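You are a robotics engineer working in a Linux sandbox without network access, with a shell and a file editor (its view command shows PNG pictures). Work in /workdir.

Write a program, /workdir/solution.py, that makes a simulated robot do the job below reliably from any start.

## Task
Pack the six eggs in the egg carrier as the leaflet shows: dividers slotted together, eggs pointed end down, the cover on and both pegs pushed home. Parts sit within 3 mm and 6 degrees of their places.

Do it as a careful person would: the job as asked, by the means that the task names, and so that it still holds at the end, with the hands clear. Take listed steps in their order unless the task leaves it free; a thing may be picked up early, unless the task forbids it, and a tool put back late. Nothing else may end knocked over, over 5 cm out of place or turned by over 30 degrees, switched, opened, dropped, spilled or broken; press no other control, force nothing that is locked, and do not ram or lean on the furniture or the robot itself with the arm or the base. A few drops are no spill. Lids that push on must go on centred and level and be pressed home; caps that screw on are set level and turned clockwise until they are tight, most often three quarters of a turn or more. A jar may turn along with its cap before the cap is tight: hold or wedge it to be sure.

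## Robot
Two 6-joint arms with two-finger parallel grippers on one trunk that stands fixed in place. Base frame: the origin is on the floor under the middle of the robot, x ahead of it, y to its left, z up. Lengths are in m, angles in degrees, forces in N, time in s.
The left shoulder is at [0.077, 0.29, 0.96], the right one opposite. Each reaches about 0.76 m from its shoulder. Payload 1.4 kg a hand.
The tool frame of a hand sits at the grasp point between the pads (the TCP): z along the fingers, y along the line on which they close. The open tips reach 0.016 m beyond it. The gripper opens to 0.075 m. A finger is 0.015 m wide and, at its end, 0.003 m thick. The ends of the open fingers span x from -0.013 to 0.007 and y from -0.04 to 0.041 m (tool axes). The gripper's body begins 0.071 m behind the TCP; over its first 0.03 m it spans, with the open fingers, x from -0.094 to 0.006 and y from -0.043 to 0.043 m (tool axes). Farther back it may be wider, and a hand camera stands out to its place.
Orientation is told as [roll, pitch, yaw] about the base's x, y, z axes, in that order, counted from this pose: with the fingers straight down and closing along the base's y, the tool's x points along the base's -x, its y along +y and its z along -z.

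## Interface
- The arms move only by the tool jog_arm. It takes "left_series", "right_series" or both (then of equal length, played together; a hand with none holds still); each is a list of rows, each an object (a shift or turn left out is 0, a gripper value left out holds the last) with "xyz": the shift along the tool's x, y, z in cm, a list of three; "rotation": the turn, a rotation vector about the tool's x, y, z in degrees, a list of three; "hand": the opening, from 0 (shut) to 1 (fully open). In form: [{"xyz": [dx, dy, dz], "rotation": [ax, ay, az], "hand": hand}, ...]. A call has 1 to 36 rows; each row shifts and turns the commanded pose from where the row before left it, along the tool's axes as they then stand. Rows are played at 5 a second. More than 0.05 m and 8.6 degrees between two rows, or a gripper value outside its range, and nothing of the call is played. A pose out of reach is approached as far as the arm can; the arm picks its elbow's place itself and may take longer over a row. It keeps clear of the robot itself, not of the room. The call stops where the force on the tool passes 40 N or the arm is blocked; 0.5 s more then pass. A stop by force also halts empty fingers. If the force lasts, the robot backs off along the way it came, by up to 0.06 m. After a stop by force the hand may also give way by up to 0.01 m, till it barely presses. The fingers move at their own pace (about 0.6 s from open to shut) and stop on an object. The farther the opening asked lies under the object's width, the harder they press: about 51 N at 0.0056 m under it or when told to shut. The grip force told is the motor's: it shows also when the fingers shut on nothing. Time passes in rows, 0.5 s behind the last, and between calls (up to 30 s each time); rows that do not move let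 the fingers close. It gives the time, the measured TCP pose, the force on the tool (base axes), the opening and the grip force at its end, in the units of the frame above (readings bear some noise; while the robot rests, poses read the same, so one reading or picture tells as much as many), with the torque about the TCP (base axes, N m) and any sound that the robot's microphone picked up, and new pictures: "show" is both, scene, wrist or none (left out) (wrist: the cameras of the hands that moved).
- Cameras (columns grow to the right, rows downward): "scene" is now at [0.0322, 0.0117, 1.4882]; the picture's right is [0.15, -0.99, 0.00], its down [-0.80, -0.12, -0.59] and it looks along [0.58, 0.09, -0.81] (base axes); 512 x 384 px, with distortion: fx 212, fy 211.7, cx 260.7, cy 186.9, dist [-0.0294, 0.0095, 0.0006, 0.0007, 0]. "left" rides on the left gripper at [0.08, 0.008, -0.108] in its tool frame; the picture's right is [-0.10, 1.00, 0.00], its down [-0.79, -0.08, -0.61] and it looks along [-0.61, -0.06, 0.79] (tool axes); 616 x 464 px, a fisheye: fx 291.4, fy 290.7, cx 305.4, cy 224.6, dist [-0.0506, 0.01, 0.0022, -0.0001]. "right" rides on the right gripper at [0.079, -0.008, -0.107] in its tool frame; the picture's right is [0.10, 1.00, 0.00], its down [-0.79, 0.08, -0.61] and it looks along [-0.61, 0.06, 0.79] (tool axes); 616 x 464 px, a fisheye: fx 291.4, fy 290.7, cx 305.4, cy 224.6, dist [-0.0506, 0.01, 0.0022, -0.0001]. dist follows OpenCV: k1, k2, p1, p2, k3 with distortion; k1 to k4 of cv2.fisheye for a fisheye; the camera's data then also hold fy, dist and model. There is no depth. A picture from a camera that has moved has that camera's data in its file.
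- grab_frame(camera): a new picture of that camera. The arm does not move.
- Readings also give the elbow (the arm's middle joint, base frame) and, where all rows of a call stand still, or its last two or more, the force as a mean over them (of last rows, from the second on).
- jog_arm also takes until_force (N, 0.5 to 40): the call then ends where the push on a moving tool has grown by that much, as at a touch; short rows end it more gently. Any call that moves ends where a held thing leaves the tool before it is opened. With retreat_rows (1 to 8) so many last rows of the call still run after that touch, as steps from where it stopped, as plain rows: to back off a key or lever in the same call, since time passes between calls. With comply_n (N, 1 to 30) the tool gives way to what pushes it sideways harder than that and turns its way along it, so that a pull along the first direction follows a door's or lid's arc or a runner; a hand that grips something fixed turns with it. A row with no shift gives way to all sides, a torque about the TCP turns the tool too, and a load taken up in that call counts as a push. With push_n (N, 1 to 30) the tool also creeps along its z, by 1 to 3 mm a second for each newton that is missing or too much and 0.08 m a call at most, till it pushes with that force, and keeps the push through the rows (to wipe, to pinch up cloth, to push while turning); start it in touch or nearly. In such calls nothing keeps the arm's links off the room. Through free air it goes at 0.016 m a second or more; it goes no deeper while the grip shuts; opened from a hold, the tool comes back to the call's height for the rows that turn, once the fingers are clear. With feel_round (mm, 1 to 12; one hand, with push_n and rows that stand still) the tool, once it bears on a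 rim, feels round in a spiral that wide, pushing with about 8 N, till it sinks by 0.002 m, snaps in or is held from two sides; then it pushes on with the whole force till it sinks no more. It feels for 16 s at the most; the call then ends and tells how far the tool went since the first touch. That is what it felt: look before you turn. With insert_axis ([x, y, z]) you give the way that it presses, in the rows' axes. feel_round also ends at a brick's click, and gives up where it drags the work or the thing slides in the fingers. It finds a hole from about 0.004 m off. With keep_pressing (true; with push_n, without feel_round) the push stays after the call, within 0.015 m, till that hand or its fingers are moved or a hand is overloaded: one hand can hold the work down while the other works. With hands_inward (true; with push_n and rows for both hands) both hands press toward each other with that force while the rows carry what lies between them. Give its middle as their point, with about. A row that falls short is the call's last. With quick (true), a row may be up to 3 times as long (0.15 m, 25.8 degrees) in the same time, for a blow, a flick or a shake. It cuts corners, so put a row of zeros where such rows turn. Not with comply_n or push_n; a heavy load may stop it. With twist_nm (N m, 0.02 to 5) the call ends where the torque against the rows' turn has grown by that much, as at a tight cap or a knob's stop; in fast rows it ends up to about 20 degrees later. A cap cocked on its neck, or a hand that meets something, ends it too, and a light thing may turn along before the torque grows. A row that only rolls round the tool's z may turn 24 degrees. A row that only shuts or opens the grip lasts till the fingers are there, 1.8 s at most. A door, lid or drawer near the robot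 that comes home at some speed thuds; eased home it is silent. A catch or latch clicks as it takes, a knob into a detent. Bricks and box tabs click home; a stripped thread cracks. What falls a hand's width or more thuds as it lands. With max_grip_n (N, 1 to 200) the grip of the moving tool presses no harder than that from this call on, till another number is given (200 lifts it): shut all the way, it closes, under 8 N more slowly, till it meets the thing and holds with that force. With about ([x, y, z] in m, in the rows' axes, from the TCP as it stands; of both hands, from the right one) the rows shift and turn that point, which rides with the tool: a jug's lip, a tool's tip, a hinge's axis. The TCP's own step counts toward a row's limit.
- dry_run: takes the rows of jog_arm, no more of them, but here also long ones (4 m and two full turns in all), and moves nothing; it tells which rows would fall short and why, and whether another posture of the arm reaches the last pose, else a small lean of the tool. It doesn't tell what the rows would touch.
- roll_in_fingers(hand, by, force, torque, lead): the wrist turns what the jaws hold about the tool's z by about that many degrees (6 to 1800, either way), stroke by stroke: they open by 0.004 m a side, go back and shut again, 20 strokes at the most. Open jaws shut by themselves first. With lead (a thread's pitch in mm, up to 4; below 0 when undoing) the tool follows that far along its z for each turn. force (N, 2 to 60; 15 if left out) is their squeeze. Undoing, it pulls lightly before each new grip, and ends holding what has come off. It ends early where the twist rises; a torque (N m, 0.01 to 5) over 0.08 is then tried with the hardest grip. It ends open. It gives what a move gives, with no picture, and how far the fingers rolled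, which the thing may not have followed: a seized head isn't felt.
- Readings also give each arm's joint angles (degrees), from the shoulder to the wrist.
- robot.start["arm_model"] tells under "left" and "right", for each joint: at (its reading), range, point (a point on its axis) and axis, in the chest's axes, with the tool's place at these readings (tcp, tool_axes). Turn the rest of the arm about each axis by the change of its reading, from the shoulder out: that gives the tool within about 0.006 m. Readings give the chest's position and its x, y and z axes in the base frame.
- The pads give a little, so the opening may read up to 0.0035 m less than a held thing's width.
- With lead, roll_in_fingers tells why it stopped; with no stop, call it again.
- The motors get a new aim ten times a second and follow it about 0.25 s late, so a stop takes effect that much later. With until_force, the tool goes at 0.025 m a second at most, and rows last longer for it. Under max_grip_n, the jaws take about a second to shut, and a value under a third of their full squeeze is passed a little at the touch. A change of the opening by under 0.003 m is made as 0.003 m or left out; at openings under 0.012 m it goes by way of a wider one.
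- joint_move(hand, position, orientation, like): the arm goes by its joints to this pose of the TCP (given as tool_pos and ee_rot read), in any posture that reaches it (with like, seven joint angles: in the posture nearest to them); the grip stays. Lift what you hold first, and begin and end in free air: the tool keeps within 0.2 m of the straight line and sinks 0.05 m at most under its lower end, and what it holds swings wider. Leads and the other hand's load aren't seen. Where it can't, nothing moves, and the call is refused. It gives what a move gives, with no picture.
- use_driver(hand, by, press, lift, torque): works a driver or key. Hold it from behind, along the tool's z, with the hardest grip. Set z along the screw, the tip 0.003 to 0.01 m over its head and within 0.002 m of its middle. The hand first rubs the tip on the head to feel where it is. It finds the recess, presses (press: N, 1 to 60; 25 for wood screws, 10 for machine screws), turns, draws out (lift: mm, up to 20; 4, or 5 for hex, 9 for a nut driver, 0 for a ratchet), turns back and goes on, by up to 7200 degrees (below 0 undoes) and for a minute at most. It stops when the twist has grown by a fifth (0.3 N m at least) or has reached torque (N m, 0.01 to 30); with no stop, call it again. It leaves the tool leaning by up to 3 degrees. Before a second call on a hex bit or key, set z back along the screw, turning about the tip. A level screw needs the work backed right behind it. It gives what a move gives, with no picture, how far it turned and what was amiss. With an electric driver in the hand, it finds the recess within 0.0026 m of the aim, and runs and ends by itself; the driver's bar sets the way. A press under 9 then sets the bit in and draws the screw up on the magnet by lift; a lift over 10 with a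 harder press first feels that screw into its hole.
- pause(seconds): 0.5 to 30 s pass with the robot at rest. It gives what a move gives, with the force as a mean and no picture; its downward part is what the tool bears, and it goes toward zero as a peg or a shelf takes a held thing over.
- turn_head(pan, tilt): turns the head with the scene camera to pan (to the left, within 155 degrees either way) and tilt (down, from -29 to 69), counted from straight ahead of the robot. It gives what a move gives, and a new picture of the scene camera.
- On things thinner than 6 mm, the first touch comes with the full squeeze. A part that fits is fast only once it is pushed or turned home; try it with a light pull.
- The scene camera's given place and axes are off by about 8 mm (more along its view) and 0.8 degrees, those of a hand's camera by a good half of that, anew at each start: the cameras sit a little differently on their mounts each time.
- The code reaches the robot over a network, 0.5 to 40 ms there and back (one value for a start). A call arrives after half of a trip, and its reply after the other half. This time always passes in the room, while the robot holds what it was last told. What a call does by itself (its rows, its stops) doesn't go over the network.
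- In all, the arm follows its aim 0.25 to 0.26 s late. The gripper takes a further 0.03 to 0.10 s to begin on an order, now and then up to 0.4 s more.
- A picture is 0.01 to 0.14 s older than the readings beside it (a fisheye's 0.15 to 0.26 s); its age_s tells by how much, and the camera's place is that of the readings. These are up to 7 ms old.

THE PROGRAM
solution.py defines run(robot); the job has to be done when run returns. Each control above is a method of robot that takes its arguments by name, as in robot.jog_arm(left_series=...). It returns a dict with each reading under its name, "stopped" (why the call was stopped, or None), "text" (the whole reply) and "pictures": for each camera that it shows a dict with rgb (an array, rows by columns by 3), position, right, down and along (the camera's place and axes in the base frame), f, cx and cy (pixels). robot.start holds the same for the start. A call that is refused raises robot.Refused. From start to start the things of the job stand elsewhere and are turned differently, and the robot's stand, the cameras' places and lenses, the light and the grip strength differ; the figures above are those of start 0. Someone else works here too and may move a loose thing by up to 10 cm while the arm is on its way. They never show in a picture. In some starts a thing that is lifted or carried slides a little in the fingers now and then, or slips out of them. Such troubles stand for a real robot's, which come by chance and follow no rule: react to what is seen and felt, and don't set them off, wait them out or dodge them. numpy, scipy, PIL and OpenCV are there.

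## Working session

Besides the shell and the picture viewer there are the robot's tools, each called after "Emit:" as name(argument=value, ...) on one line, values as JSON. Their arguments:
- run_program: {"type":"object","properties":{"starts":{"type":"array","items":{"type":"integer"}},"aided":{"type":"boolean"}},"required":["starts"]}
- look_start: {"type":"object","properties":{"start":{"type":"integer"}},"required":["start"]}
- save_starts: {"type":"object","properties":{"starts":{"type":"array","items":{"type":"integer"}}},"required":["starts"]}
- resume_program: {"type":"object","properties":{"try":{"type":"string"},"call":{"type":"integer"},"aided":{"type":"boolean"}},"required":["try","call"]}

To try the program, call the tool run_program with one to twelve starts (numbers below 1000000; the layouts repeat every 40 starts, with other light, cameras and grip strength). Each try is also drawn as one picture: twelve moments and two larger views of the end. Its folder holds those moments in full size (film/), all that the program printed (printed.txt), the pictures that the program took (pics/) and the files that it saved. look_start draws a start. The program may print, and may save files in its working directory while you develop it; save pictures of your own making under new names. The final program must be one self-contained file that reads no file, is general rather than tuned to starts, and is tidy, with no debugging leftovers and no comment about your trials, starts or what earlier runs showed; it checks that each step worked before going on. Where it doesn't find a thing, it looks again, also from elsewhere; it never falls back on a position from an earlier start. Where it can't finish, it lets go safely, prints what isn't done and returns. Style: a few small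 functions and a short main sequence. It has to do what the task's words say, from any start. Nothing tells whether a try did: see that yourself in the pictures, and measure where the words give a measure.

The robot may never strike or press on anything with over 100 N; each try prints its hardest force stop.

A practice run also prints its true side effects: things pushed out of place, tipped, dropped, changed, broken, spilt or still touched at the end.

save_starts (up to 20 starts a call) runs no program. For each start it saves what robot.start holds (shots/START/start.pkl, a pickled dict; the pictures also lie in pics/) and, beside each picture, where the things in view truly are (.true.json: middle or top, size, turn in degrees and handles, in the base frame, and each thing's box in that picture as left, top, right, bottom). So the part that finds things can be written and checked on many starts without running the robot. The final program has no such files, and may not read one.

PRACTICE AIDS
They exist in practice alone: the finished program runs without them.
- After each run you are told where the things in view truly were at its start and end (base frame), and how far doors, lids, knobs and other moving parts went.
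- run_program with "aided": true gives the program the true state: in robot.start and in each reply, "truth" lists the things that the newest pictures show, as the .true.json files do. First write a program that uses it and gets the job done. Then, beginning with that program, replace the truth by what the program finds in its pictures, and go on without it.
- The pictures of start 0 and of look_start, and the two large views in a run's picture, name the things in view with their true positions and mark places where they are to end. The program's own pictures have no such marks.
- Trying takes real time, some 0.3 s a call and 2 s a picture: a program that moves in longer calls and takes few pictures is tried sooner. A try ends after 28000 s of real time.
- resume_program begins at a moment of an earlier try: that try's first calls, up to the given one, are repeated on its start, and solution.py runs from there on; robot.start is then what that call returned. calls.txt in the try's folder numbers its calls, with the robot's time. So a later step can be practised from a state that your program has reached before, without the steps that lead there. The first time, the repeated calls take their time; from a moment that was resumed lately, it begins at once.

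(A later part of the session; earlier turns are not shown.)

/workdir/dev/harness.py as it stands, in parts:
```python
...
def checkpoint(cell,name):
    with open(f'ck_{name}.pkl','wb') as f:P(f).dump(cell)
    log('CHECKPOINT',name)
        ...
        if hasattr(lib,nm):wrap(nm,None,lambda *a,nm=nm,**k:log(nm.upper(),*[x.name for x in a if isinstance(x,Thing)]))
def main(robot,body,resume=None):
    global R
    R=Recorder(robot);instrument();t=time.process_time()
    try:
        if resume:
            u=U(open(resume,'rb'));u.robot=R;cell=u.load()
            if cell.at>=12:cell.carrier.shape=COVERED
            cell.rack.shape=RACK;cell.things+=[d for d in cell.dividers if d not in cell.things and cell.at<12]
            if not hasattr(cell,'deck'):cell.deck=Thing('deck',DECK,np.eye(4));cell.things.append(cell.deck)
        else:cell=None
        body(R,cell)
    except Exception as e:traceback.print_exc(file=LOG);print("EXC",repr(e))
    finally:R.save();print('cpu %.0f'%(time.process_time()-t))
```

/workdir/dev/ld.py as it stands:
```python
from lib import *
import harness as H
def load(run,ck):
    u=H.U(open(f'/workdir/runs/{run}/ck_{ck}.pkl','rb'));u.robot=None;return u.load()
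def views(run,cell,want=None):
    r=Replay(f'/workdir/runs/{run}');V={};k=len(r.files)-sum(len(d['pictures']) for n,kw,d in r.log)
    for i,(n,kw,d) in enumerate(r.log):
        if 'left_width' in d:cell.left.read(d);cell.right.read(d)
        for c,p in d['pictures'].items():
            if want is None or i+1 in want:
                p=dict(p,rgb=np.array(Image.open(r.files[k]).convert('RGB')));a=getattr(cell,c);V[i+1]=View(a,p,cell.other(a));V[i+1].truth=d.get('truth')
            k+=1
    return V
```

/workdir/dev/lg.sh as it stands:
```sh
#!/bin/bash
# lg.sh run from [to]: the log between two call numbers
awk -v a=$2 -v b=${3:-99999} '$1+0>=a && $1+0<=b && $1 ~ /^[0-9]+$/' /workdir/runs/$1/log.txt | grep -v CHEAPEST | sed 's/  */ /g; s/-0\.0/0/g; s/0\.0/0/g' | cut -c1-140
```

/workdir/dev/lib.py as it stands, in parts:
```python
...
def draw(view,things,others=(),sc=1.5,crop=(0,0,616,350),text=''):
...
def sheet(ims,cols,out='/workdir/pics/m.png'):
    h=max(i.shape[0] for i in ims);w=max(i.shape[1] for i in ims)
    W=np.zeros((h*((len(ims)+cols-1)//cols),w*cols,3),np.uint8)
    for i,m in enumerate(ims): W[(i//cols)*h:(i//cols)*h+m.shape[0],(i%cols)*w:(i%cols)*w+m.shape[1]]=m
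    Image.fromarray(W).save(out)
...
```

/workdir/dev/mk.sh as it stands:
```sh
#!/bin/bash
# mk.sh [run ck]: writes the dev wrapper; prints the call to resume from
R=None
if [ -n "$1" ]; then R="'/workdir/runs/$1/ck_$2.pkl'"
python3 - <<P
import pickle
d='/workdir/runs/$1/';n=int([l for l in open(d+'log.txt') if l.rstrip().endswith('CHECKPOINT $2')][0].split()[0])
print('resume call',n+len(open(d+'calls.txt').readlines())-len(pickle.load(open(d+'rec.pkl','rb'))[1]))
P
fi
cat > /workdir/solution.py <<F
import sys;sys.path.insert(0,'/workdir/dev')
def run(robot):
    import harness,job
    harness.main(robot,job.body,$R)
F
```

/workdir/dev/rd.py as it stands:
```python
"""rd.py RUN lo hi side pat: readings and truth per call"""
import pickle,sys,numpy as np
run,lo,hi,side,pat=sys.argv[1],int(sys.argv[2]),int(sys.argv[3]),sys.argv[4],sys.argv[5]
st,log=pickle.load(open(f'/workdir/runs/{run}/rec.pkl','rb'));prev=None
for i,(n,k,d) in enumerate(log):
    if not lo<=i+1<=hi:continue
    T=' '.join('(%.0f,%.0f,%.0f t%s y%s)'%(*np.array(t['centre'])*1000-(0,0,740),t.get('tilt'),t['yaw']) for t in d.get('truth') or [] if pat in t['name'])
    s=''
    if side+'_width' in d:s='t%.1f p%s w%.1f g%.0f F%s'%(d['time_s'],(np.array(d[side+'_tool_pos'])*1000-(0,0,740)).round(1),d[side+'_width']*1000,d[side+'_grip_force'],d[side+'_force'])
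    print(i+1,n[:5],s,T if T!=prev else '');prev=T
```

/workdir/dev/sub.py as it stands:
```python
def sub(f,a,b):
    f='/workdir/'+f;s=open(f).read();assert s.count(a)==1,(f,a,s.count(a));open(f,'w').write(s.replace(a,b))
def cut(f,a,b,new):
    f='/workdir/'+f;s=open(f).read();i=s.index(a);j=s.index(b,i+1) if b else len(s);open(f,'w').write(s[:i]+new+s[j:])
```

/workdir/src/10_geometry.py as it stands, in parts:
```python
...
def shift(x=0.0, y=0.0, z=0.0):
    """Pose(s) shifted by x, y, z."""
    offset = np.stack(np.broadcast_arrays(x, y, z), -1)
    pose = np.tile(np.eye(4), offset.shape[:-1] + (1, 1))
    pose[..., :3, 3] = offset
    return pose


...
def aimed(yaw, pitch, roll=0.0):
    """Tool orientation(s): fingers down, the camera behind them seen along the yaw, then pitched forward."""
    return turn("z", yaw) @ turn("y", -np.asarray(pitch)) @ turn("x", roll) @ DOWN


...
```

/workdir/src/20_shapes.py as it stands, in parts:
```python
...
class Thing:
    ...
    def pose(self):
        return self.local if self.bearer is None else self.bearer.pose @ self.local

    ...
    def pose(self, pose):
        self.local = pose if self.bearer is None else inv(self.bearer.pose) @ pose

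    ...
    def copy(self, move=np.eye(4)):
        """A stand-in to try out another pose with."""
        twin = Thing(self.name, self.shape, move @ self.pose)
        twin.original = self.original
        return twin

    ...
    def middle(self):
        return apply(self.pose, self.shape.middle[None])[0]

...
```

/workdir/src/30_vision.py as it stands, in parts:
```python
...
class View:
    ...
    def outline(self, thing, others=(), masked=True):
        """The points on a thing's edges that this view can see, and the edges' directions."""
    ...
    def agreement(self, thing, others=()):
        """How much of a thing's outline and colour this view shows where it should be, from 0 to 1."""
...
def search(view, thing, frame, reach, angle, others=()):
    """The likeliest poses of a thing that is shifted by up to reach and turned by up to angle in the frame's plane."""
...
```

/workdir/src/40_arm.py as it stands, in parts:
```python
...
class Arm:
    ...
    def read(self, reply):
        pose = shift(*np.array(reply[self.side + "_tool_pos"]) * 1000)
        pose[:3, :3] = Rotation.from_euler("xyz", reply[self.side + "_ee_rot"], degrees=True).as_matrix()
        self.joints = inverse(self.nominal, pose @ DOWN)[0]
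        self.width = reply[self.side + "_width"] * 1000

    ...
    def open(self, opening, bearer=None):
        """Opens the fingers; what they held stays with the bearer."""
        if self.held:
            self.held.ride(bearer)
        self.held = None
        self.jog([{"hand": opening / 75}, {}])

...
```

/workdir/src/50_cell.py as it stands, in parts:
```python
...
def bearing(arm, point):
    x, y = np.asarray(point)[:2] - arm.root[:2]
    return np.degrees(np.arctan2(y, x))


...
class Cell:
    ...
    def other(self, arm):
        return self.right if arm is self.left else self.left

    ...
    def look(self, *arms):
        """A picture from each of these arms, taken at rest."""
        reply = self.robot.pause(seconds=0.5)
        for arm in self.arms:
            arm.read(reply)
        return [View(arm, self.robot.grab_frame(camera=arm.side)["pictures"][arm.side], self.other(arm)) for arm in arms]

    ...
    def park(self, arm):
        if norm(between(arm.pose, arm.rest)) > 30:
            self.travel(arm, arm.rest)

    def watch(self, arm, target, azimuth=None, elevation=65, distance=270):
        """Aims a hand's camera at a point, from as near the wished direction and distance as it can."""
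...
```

```bash
cd /workdir; cat > dev/g1.py <<'E'
"""g1.py RUN..: each egg's true tilt from the grasp to the end of its step"""
from ld import *
import re
for run in sys.argv[1:]:
    st,log=pickle.load(open(f'/workdir/runs/{run}/rec.pkl','rb'));L=open(f'/workdir/runs/{run}/log.txt').read()
    for part in L.split('#####')[1:]:
        if not part.startswith(' egg') or 'shut' not in part:continue
        m=re.findall(r'(\d+)\s+shut (.)',part)[-1];side={'l':'left','r':'right'}[m[1]];c0=int(m[0])
        calls=[int(x) for x in re.findall(r'(\d+)\s+see . egg',part) if int(x)<c0][-1:]+[int(x) for x in re.findall(r'(\d+)\s+=> egg',part)];r=[]
        for c in calls:
            tip=np.array(next(d for n,k,d in log[c-1::-1] if side+'_tool_pos' in d)[side+'_tool_pos']);T=[t for t in log[c-1][2].get('truth') or [] if 'brown' in t['name']]
            if T:t=min(T,key=lambda t:norm(t['centre']-tip));r.append('%d'%t['tilt'])
        g=re.findall(r'grip \[(\S+) \S+ (\S+)\]',part)
        print(run[4:],c0,m[1],'tilts',*r,' grip',*['%s,%s'%x for x in g[:1]+g[-1:]],' F',*re.findall(r'F \[\S+ \S+ (\S+)\]',part)[-2:-1])
E
python3 dev/g1.py 033_start{10,6,7,12,16}
```

```text
start10 513 r tilts 0 1 1 1 1 1 1 1  grip 11.4,40.5 11.5,40.3  F -0.1
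start10 613 r tilts 0 1 0 1 0 0  grip 10.5,39.8 10.5,39.7  F 0.0
start10 698 r tilts 0 1 1 1 1 1  grip 10.2,38.6 10.2,38.5  F 1.8
start10 779 r tilts 0 1 1 1 1 7  grip 4.6,40.7 4.7,40.6  F 0.0
start10 866 r tilts 0 14 14 14 13 13  grip 12.2,50.4 12.0,50.5  F 4.1
start10 937 r tilts 0 1 0 0 1 1  grip 8.6,39.8 8.5,39.8  F 0.4
start6 483 r tilts 0 1 0 0 0 3  grip 15.1,37.3 15.0,37.1  F 1.1
start6 573 r tilts 0 0 0 0 0 0  grip 11.1,41.1 11.0,41.1  F -0.1
start6 667 r tilts 0 0 0 0 0 1  grip 11.1,40.8 11.0,40.8  F 0.0
start6 752 r tilts 0 1 1 1 1 1  grip 6.4,45.2 6.3,45.2  F 0.8
start6 839 r tilts 0 0 0 1 0 3  grip 10.7,40.8 10.6,40.7  F 0.2
start6 923 r tilts 0 1 0 0 0 2  grip 11.3,40.2 11.3,40.2  F 0.8
start7 500 r tilts 0 2 0 1 1 0 1 1  grip 9.6,40.2 9.4,40.3  F -0.2
start7 587 r tilts 0 1 0 1 0 0  grip 9.7,40.2 9.6,40.2  F 1.3
start7 656 r tilts 0 1 0 0 1 1  grip 10.2,40.0 10.2,40.0  F 1.3
start7 745 r tilts 0 1 0 1 1 3  grip 11.3,42.0 11.2,41.9  F -0.3
start7 826 r tilts 0 1 0 0 1 1  grip 5.8,41.9 5.7,41.9  F 1.0
start7 904 r tilts 0 1 0 0 1 3  grip 13.5,39.4 13.5,39.4  F 0.7
start12 462 l tilts 0 0 1 1 1 0  grip 3.4,40.6 3.5,40.5  F -1.0
start12 539 r tilts 0 1 0 0 0 0 0 3  grip 10.5,40.8 10.6,40.7  F 0.3
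start12 631 r tilts 0 0 0 0 0 0  grip 10.5,40.2 10.4,40.2  F 0.1
start12 710 r tilts 0 0 0 0 0 2  grip 10.3,40.3 10.2,40.2  F -0.8
start12 784 r tilts 0 0 0 0 1 2  grip 6.2,41.8 6.1,41.7  F 1.2
start12 852 r tilts 0 0 0 0 1 0  grip 11.2,41.5 11.1,41.4  F -0.7
start16 455 l tilts 0 1 1 1 1 1  grip 5.3,42.4 5.3,42.3  F -0.1
start16 529 l tilts 0 1 1 1 1 1  grip 9.6,40.0 9.4,39.8  F 1.0
start16 624 l tilts 0 0 1 1 1 0  grip 15.5,37.4 16.4,36.1  F -0.7
start16 735 l tilts 0 2 2 2 2 18  grip 14.3,35.8 16.3,32.3  F 8.1
```

```bash
cd /workdir; cat > dev/g2.py <<'E'
"""g2.py RUN..: tilt of the egg just before the release, after it, and during the withdrawal"""
from ld import *
import re
for run in sys.argv[1:]:
    st,log=pickle.load(open(f'/workdir/runs/{run}/rec.pkl','rb'));L=open(f'/workdir/runs/{run}/log.txt').read()
    for part in L.split('#####')[1:]:
        if not part.startswith(' egg') or 'APPROVE' not in part:continue
        side={'l':'left','r':'right'}[re.findall(r'(\d+)\s+shut (.)',part)[-1][1]]
        S=re.findall(r'(\d+)\s+=> egg \[(\S+) (\S+) (\S+)\]',part);held=re.findall(r'(\d+)\s+=> egg \[(\S+) (\S+) (\S+)\].*grip',part)
        a=held[-1];b=S[len(held)];tip=np.array(next(d for n,k,d in log[int(a[0])-1::-1] if side+'_tool_pos' in d)[side+'_tool_pos']);r=[]
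        for c in range(int(a[0]),int(b[0])+1):
            T=[t for t in log[c-1][2].get('truth') or [] if 'brown' in t['name']]
            r.append('%d'%min(T,key=lambda t:norm(t['centre']-tip))['tilt'] if T else '-')
        off=lambda a:min((np.array(a[1:],float)-(x,y,6) for x,y in CUPS),key=norm).round(1)
        if r[-1]!='-' and int(r[-1])>=2:print(run[4:],a[0],off(a),off(b),*r)
E
python3 dev/g2.py 033_start{10,6,7,8,9,11,12,14,16}; dev/lg.sh 033_start10 866 880 | cut -c1-130; python3 dev/rd.py 033_start10 865 873 right "brown" | cut -c1-250
```

```text
start10 822 [-1.1  0.1 -0.1] [ 0.5 -1.1  1. ] 1 1 1 1 7 7 7 7 7 7 7 7
start10 905 [-1.   0.4  1.8] [-1.5  0.1  1.8] 13 13 13 13 13 13 13 13 13 13 13 13
start6 529 [ 0.7 -0.8  1.8] [-0.8  0.4  0.8] 0 1 3 3 3 3 3 3 3 3 3 3
start6 882 [ 1.  -0.8  0.6] [ 0.2 -0.9  0.4] 0 0 3 3 3 3 3 3 3 3 3 3
start6 965 [-1.1 -0.8  0.5] [-0.9 -0.6  0. ] 0 0 2 2 2 2 2 2 2 2 2 2
start7 784 [ 0.7 -1.   0.3] [ 0.1 -0.8  0.3] 1 1 3 3 3 3 3 3 3 3 3 3
start7 943 [-1.  -1.2  0.3] [-1.  -0.9  0. ] 1 1 4 4 3 3 3 3 3 3 3 3
start8 713 [-0.5  0.9  0.3] [0.1 0.9 0.4] 1 1 2 2 2 2 2 2 2 2 2 2
start9 546 [ 1.5  1.3 -0.1] [-0.3  0.4  1.1] 1 1 1 1 2 2 2 2 2 2 2 2
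start12 597 [ 0.7 -0.8  0.6] [-0.1 -0.7  0.8] 0 0 3 3 3 3 3 3 3 3 3 3
start12 751 [ 0.4 -0.9  0.7] [-0.3 -0.8  0.6] 0 0 2 2 2 2 2 2 2 2 2 2
start12 819 [-0.2 -1.6  0.1] [ 0.2 -0.8 -0.2] 1 1 2 2 2 2 2 2 2 2 2 2
start14 501 [-0.6 -0.6  0.3] [ 0.3 -0.5  0.3] 1 1 4 4 4 4 4 4 4 4 4 4
start14 698 [-0.3 -0.5  0.9] [0.6 0.6 1.4] 1 1 2 2 2 2 2 2 2 2 2 2
start16 771 [-0.2 -0.7  2.7] [-1.6  1.7  4.9] 2 2 18 18 18 18 18 18 18 18 18 18
 866 shut r 42.0
 869 slide r 3 calls way [0 0 20] err [-1.0 -0.9 -1.2 -0.1 0 0] lead [2.8 1.0 2.7]
 869 PUT
 870 travel r [320.7 -3.2 843.8] q [ 50. 22. 110. 25. -1. -4.]
 872 see r carrier 0.89 moved [0 0.8 -0.3 -0.1 0.1 -0.1]
 872 see r egg 0.52 moved [1.8 0.3 -11.2 -0.2 -0.2 0]
 872 => egg [1.4 -32.1 51.6] ypr [82.7 0 -0.4] grip [12.2 -1.2 50.4] F [-0.1 -0.4 1.0]
 876 slide r 4 calls way [1.0 1.1 -3.6] err [0 0.2 -0.6 0.1 0 0] lead [3.0 1.8 2.5]
 878 see r carrier 0.87 moved [0.6 0 0.1 0.1 0 -0.1]
 878 => egg [-0.3 -31.5 47.3] ypr [82.5 0 -0.1] grip [12.2 -1.3 50.4] F [-1.3 -0.7 -0.3]
865 jog_a t788.4 p[ 421.3 -252.3   46.6] w60.3 g0 F[2.0, 0.4, 0.2] (385,62,34 t1 y-44.0) (386,0,34 t1 y-22.0) (323,61,34 t0 y-112.0) (422,-250,34 t0 y-90.0) (386,-62,34 t7 y67.0) (422,-325,34 t0 y-90.0)
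866 jog_a t790.9 p[ 420.7 -252.4   46.3] w42.0 g12 F[-0.6, 0.4, -0.4] 
867 jog_a t791.6 p[ 419.7 -252.7   49.2] w42.0 g13 F[0.3, 1.2, -2.5] (385,62,34 t1 y-44.0) (386,0,34 t1 y-22.0) (323,61,34 t0 y-112.0) (421,-250,36 t1 y-90.0) (386,-62,34 t7 y67.0) (422,-325,34 t0 y-90.0)
868 jog_a t793.2 p[ 418.5 -252.8   60.3] w40.9 g10 F[0.1, -0.3, -1.0] (385,62,34 t1 y-44.0) (386,0,34 t1 y-22.0) (323,61,34 t0 y-112.0) (423,-249,35 t14 y-100.0) (386,-62,34 t7 y67.0) (422,-325,34 t0 y-90.0)
869 jog_a t794.0 p[ 419.7 -253.3   65.1] w40.9 g10 F[1.0, 0.5, -1.1] (385,62,34 t1 y-44.0) (386,0,34 t1 y-22.0) (323,61,34 t0 y-112.0) (424,-249,40 t14 y-100.0) (386,-62,34 t7 y67.0) (422,-325,34 t0 y-90.0)
870 jog_a t799.1 p[313.6   2.5 105.7] w40.9 g11 F[0.2, -0.1, -0.1] (385,62,34 t1 y-44.0) (386,0,34 t1 y-22.0) (323,61,34 t0 y-112.0) (323,-1,78 t14 y-107.0) (386,-62,34 t7 y67.0) (422,-325,34 t0 y-90.0)
871 pause t800.1 p[313.6   2.4 105.8] w40.9 g10 F[-0.1, -0.4, 1.0] 
872 grab_  
873 jog_a t801.2 p[312.6   2.2 100.9] w40.9 g10 F[-0.2, -1.3, 0.5] (385,62,34 t1 y-44.0) (386,0,34 t1 y-22.0) (323,61,34 t0 y-112.0) (322,-2,74 t14 y-107.0) (386,-62,34 t7 y67.0) (422,-325,34 t0 y-90.0)
```

```bash
cd /workdir; cat > dev/g3.py <<'E'
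"""g3.py RUN..: tilt of seated eggs as each view tells it"""
from ld import *
import re
PIV=21.8
for run in sys.argv[1:]:
    L=open(f'/workdir/runs/{run}/log.txt').read();res={}
    for ck in range(6,12):
        if not os.path.exists(f'/workdir/runs/{run}/ck_{ck}.pkl'):break
        cell=load(run,ck);c=int(re.search(r'(\d+)\s+CHECKPOINT %d\n'%ck,L)[1]);v=views(run,cell,{c})[c];C=cell.carrier
        for _ in range(2):fit([v],{C:(C.pose,CARRIER_DOUBT)},cell.things)
        for e in cell.all('egg'):
            if not e.seated:continue
            t=e.copy();F=t.pose@shift(z=PIV);n=len(v.outline(t,cell.things)[0])
            if n<25:continue
            fit([v],{t:(F,np.array([.15,.15,.15,8,8,.01]))},cell.things);a=(inv(C.pose)@t.pose)[:2,2]*57.3
            T=[u for u in v.truth if 'brown' in u['name']];u=min(T,key=lambda u:norm(np.array(u['centre'])*1000-e.middle))
            ray=(inv(C.pose)@v.pose)[:3,3]-e.local[:3,3]
            res.setdefault(tuple(e.local[:2,3].round()),[]).append('%d:(%.0f,%.0f)%.2f'%(u['tilt'],*a,v.agreement(t,cell.things)))
    for k,r in res.items():print(run[4:],*r)
E
python3 dev/g3.py 033_start{10,16,14,7}
```

```text
start10 1:(-3,-3)0.80 1:(-2,4)0.80 1:(-2,-3)0.80 1:(-2,-0)0.80 1:(-1,4)0.78 1:(-0,5)0.83
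start10 0:(-2,3)0.79 0:(-1,-2)0.69 0:(-2,3)0.78 0:(2,3)0.83
start10 1:(-2,-3)0.82 1:(-2,0)0.73 1:(0,3)0.85 1:(2,5)0.85
start10 7:(-1,-7)0.80 7:(-0,-0)0.87 7:(3,-1)0.63
start10 13:(-14,4)0.75 13:(-10,4)0.67
start10 1:(3,2)0.68
start16 1:(-2,2)0.78 1:(1,-3)0.81 1:(-0,-1)0.69 2:(2,-4)0.74
start16 1:(1,-2)0.75 1:(-1,1)0.78 2:(-2,-1)0.81
start16 0:(-0,0)0.71 0:(-2,-1)0.84
start16 18:(-8,10)0.87
start14 4:(2,-2)0.80 4:(2,-1)0.82 4:(3,-2)0.68 3:(3,-3)0.82
start14 0:(-0,-1)0.80 0:(-1,-1)0.84 0:(0,-1)0.71
start14 2:(-3,-3)0.67 2:(-2,-3)0.77
start14 0:(0,-2)0.80
start7 1:(3,2)0.79 1:(1,-2)0.82 1:(-1,1)0.75 1:(0,-2)0.81 1:(1,-1)0.87 1:(1,-2)0.79
start7 0:(2,-3)0.84 0:(-1,-0)0.78 0:(3,-4)0.77 0:(3,-1)0.86 0:(-0,-4)0.65
start7 1:(1,2)0.74 0:(-1,-1)0.87 0:(-0,-0)0.83 0:(-1,-1)0.90
start7 3:(1,-3)0.81 3:(3,-2)0.92 3:(0,-3)0.76
start7 1:(0,-3)0.92 1:(-1,-4)0.68
start7 3:(-3,-1)0.71
```

```bash
cd /workdir; python3 - <<'E'
import sys;sys.path.insert(0,'/workdir/dev')
from sub import *
sub('dev/harness.py',"def main(robot,body,resume=None):","""def patch(cell):
    if not hasattr(cell,'wall'):
        cell.wall,cell.setbacks,cell.random=cell.tray.middle[1]-TRAY_TO_WALL,0,np.random.default_rng(0)
        for a in cell.arms:a.rest=shift(260,420 if a.side=='left' else -320,990)@aimed(0,10);a.force=12
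        for t in cell.things:t.origin=None
    if cell.at>=12:cell.carrier.shape=COVERED
    return cell
def main(robot,body,resume=None):""")
sub('dev/harness.py',"cell=u.load()","cell=patch(u.load())")
sub('dev/ld.py',"return u.load()","return H.patch(u.load())")
E
cp dev/job.py dev/job_main.py; cat > dev/job.py <<'E'
import lib,harness as H
from lib import *
def body(robot,cell):
    H.checkpoint(cell,'11')
    for arm in cell.arms:
        cell.park(cell.other(arm))
        for az,el,d in((0,90,200),(-60,90,200),(60,90,200),(0,65,200),(0,90,270)):
            cell.watch(arm,cell.carrier.middle,bearing(arm,cell.carrier.middle)+az,el,d)
            see(cell,*cell.look(arm),cell.carrier,16)
E
dev/mk.sh 033_start10 11; ls runs/033_start10/ck_11.pkl
```

```text
resume call 987
runs/033_start10/ck_11.pkl
```

Emit:
resume_program(try="033_start10", call=987, aided=true)

```text
start 10: the program ran to its end; ended at 958 s after 32 calls; force stops 0; side effects: none; picture: runs/034_start10/film.png
truly, at the start (base frame, m): egg carrier middle [0.525, 0.041, 0.791], turned 130.0 degrees; long divider middle [0.51, 0.34, 0.76], turned -90.0 degrees; short divider middle [0.56, 0.34, 0.76], turned -90.0 degrees; short divider middle [0.61, 0.34, 0.76], turned -90.0 degrees; brown egg middle [0.347, -0.175, 0.774], turned -90.0 degrees; brown egg middle [0.422, -0.175, 0.774], turned -90.0 degrees; brown egg middle [0.347, -0.25, 0.774], turned -90.0 degrees; brown egg middle [0.422, -0.25, 0.774], turned -90.0 degrees; brown egg middle [0.347, -0.325, 0.774], turned -90.0 degrees; brown egg middle [0.422, -0.325, 0.774], turned -90.0 degrees; carrier cover middle [0.367, 0.352, 0.768], turned 77.0 degrees; locking peg middle [0.52, -0.166, 0.75],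 turned -39.0 degrees; locking peg middle [0.611, -0.208, 0.75], turned -103.0 degrees
truly, at the end (base frame, m): egg carrier middle [0.355, 0.0, 0.791], turned 91.0 degrees; long divider middle [0.355, 0.0, 0.772], turned 91.0 degrees; short divider middle [0.356, -0.031, 0.772], turned 1.0 degrees; short divider middle [0.354, 0.031, 0.772], turned 1.0 degrees; brown egg middle [0.385, 0.062, 0.774], turned -44.0 degrees; brown egg middle [0.386, 0.0, 0.774], turned -22.0 degrees; brown egg middle [0.323, 0.061, 0.774], turned -112.0 degrees; brown egg middle [0.324, 0.001, 0.774], turned -107.0 degrees; brown egg middle [0.386, -0.062, 0.774], turned 67.0 degrees; brown egg middle [0.324, -0.063, 0.774], turned -91.0 degrees; carrier cover middle [0.367, 0.352, 0.768], turned 77.0 degrees; locking peg middle [0.52, -0.166, 0.75], turned -39.0 degrees; locking peg middle [0.611, -0.208, 0.75], turned -103.0 degrees
cpu 6
```

```bash
cd /workdir; cat > dev/g4.py <<'E'
from ld import *
PIV=21.8
run=sys.argv[1];cell=load(run,11);V=views(run,cell);C=cell.carrier;ims=[];P0=C.pose
for c,v in V.items():
    C.pose=P0;see(cell,v,C,16)
    for _ in range(2):fit([v],{C:(C.pose,CARRIER_DOUBT)},cell.things)
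    r=[];tw=[]
    for e in cell.all('egg'):
        t=e.copy();F=t.pose@shift(z=PIV)
        fit([v],{t:(F,np.array([.15,.15,.15,8,8,.01]))},cell.things);a=(inv(C.pose)@t.pose)[:2,2]*57.3
        u=min([u for u in v.truth if 'brown' in u['name']],key=lambda u:norm(np.array(u['centre'])*1000-e.middle))
        r.append('%2d:(%3.0f,%3.0f)'%(u['tilt'],*a));tw.append(t)
    print(c,v.arm.side[0],(inv(C.pose)@v.pose)[:3,3].round(),*r)
    ims.append(draw(v,tw+[C],cell.things,sc=1.7,crop=(120,90,500,350)))
sheet([ims[i] for i in(0,1,3,5,6,9)],3)
E
python3 dev/g4.py 034_start10
```

```text
4 l [-43. -39. 242.]  1:( -0,  2)  7:(  2, -5)  1:(  2,  0) 13:(-11,  2)  1:(  2,  2)  0:(  1,  1)
7 l [-25.  15. 247.]  1:(  1, -1)  7:(  2, -6)  1:(  2, -2) 13:(-12, -1)  1:(  1,  1)  0:(  1, -1)
10 l [ 17. -30. 250.]  1:( -1,  2)  7:(  2, -5)  1:( -1, -0) 13:(-13,  1)  1:(  1,  2)  0:( -1, -0)
13 l [-61. -60. 230.]  1:( -1,  2)  7:(  1, -4)  1:(  1,  1) 13:(-11,  3)  1:(  1,  2)  0:(  1,  1)
16 l [-50. -52. 280.]  1:( -0,  1)  7:(  1, -4)  1:(  1,  0) 13:(-12,  2)  1:(  1,  2)  0:(  2,  1)
20 r [ 46. -44. 244.]  1:( -2,  2)  7:(  0, -5)  1:(  1,  0) 13:(-14,  1)  1:( -0,  2)  0:( -2,  0)
23 r [-18. -32. 244.]  1:( -1,  1)  7:(  2, -5)  1:(  2, -0) 13:(-12,  1)  1:(  1,  1)  0:(  0,  0)
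26 r [ 28.  13. 246.]  1:( -2,  0)  7:(  0, -6)  1:(  1, -2) 13:(-13, -0)  1:( -0,  1)  0:( -1, -1)
29 r [ 59. -64. 230.]  1:( -2,  3)  7:( -0, -4)  1:(  0,  1) 13:(-14,  2)  1:( -0,  3)  0:( -2,  1)
32 r [ 82. -85. 289.]  1:( -2,  3)  7:( -1, -5)  1:( -0,  0) 13:(-12,  3)  1:( -1,  3)  0:( -1,  2)
```

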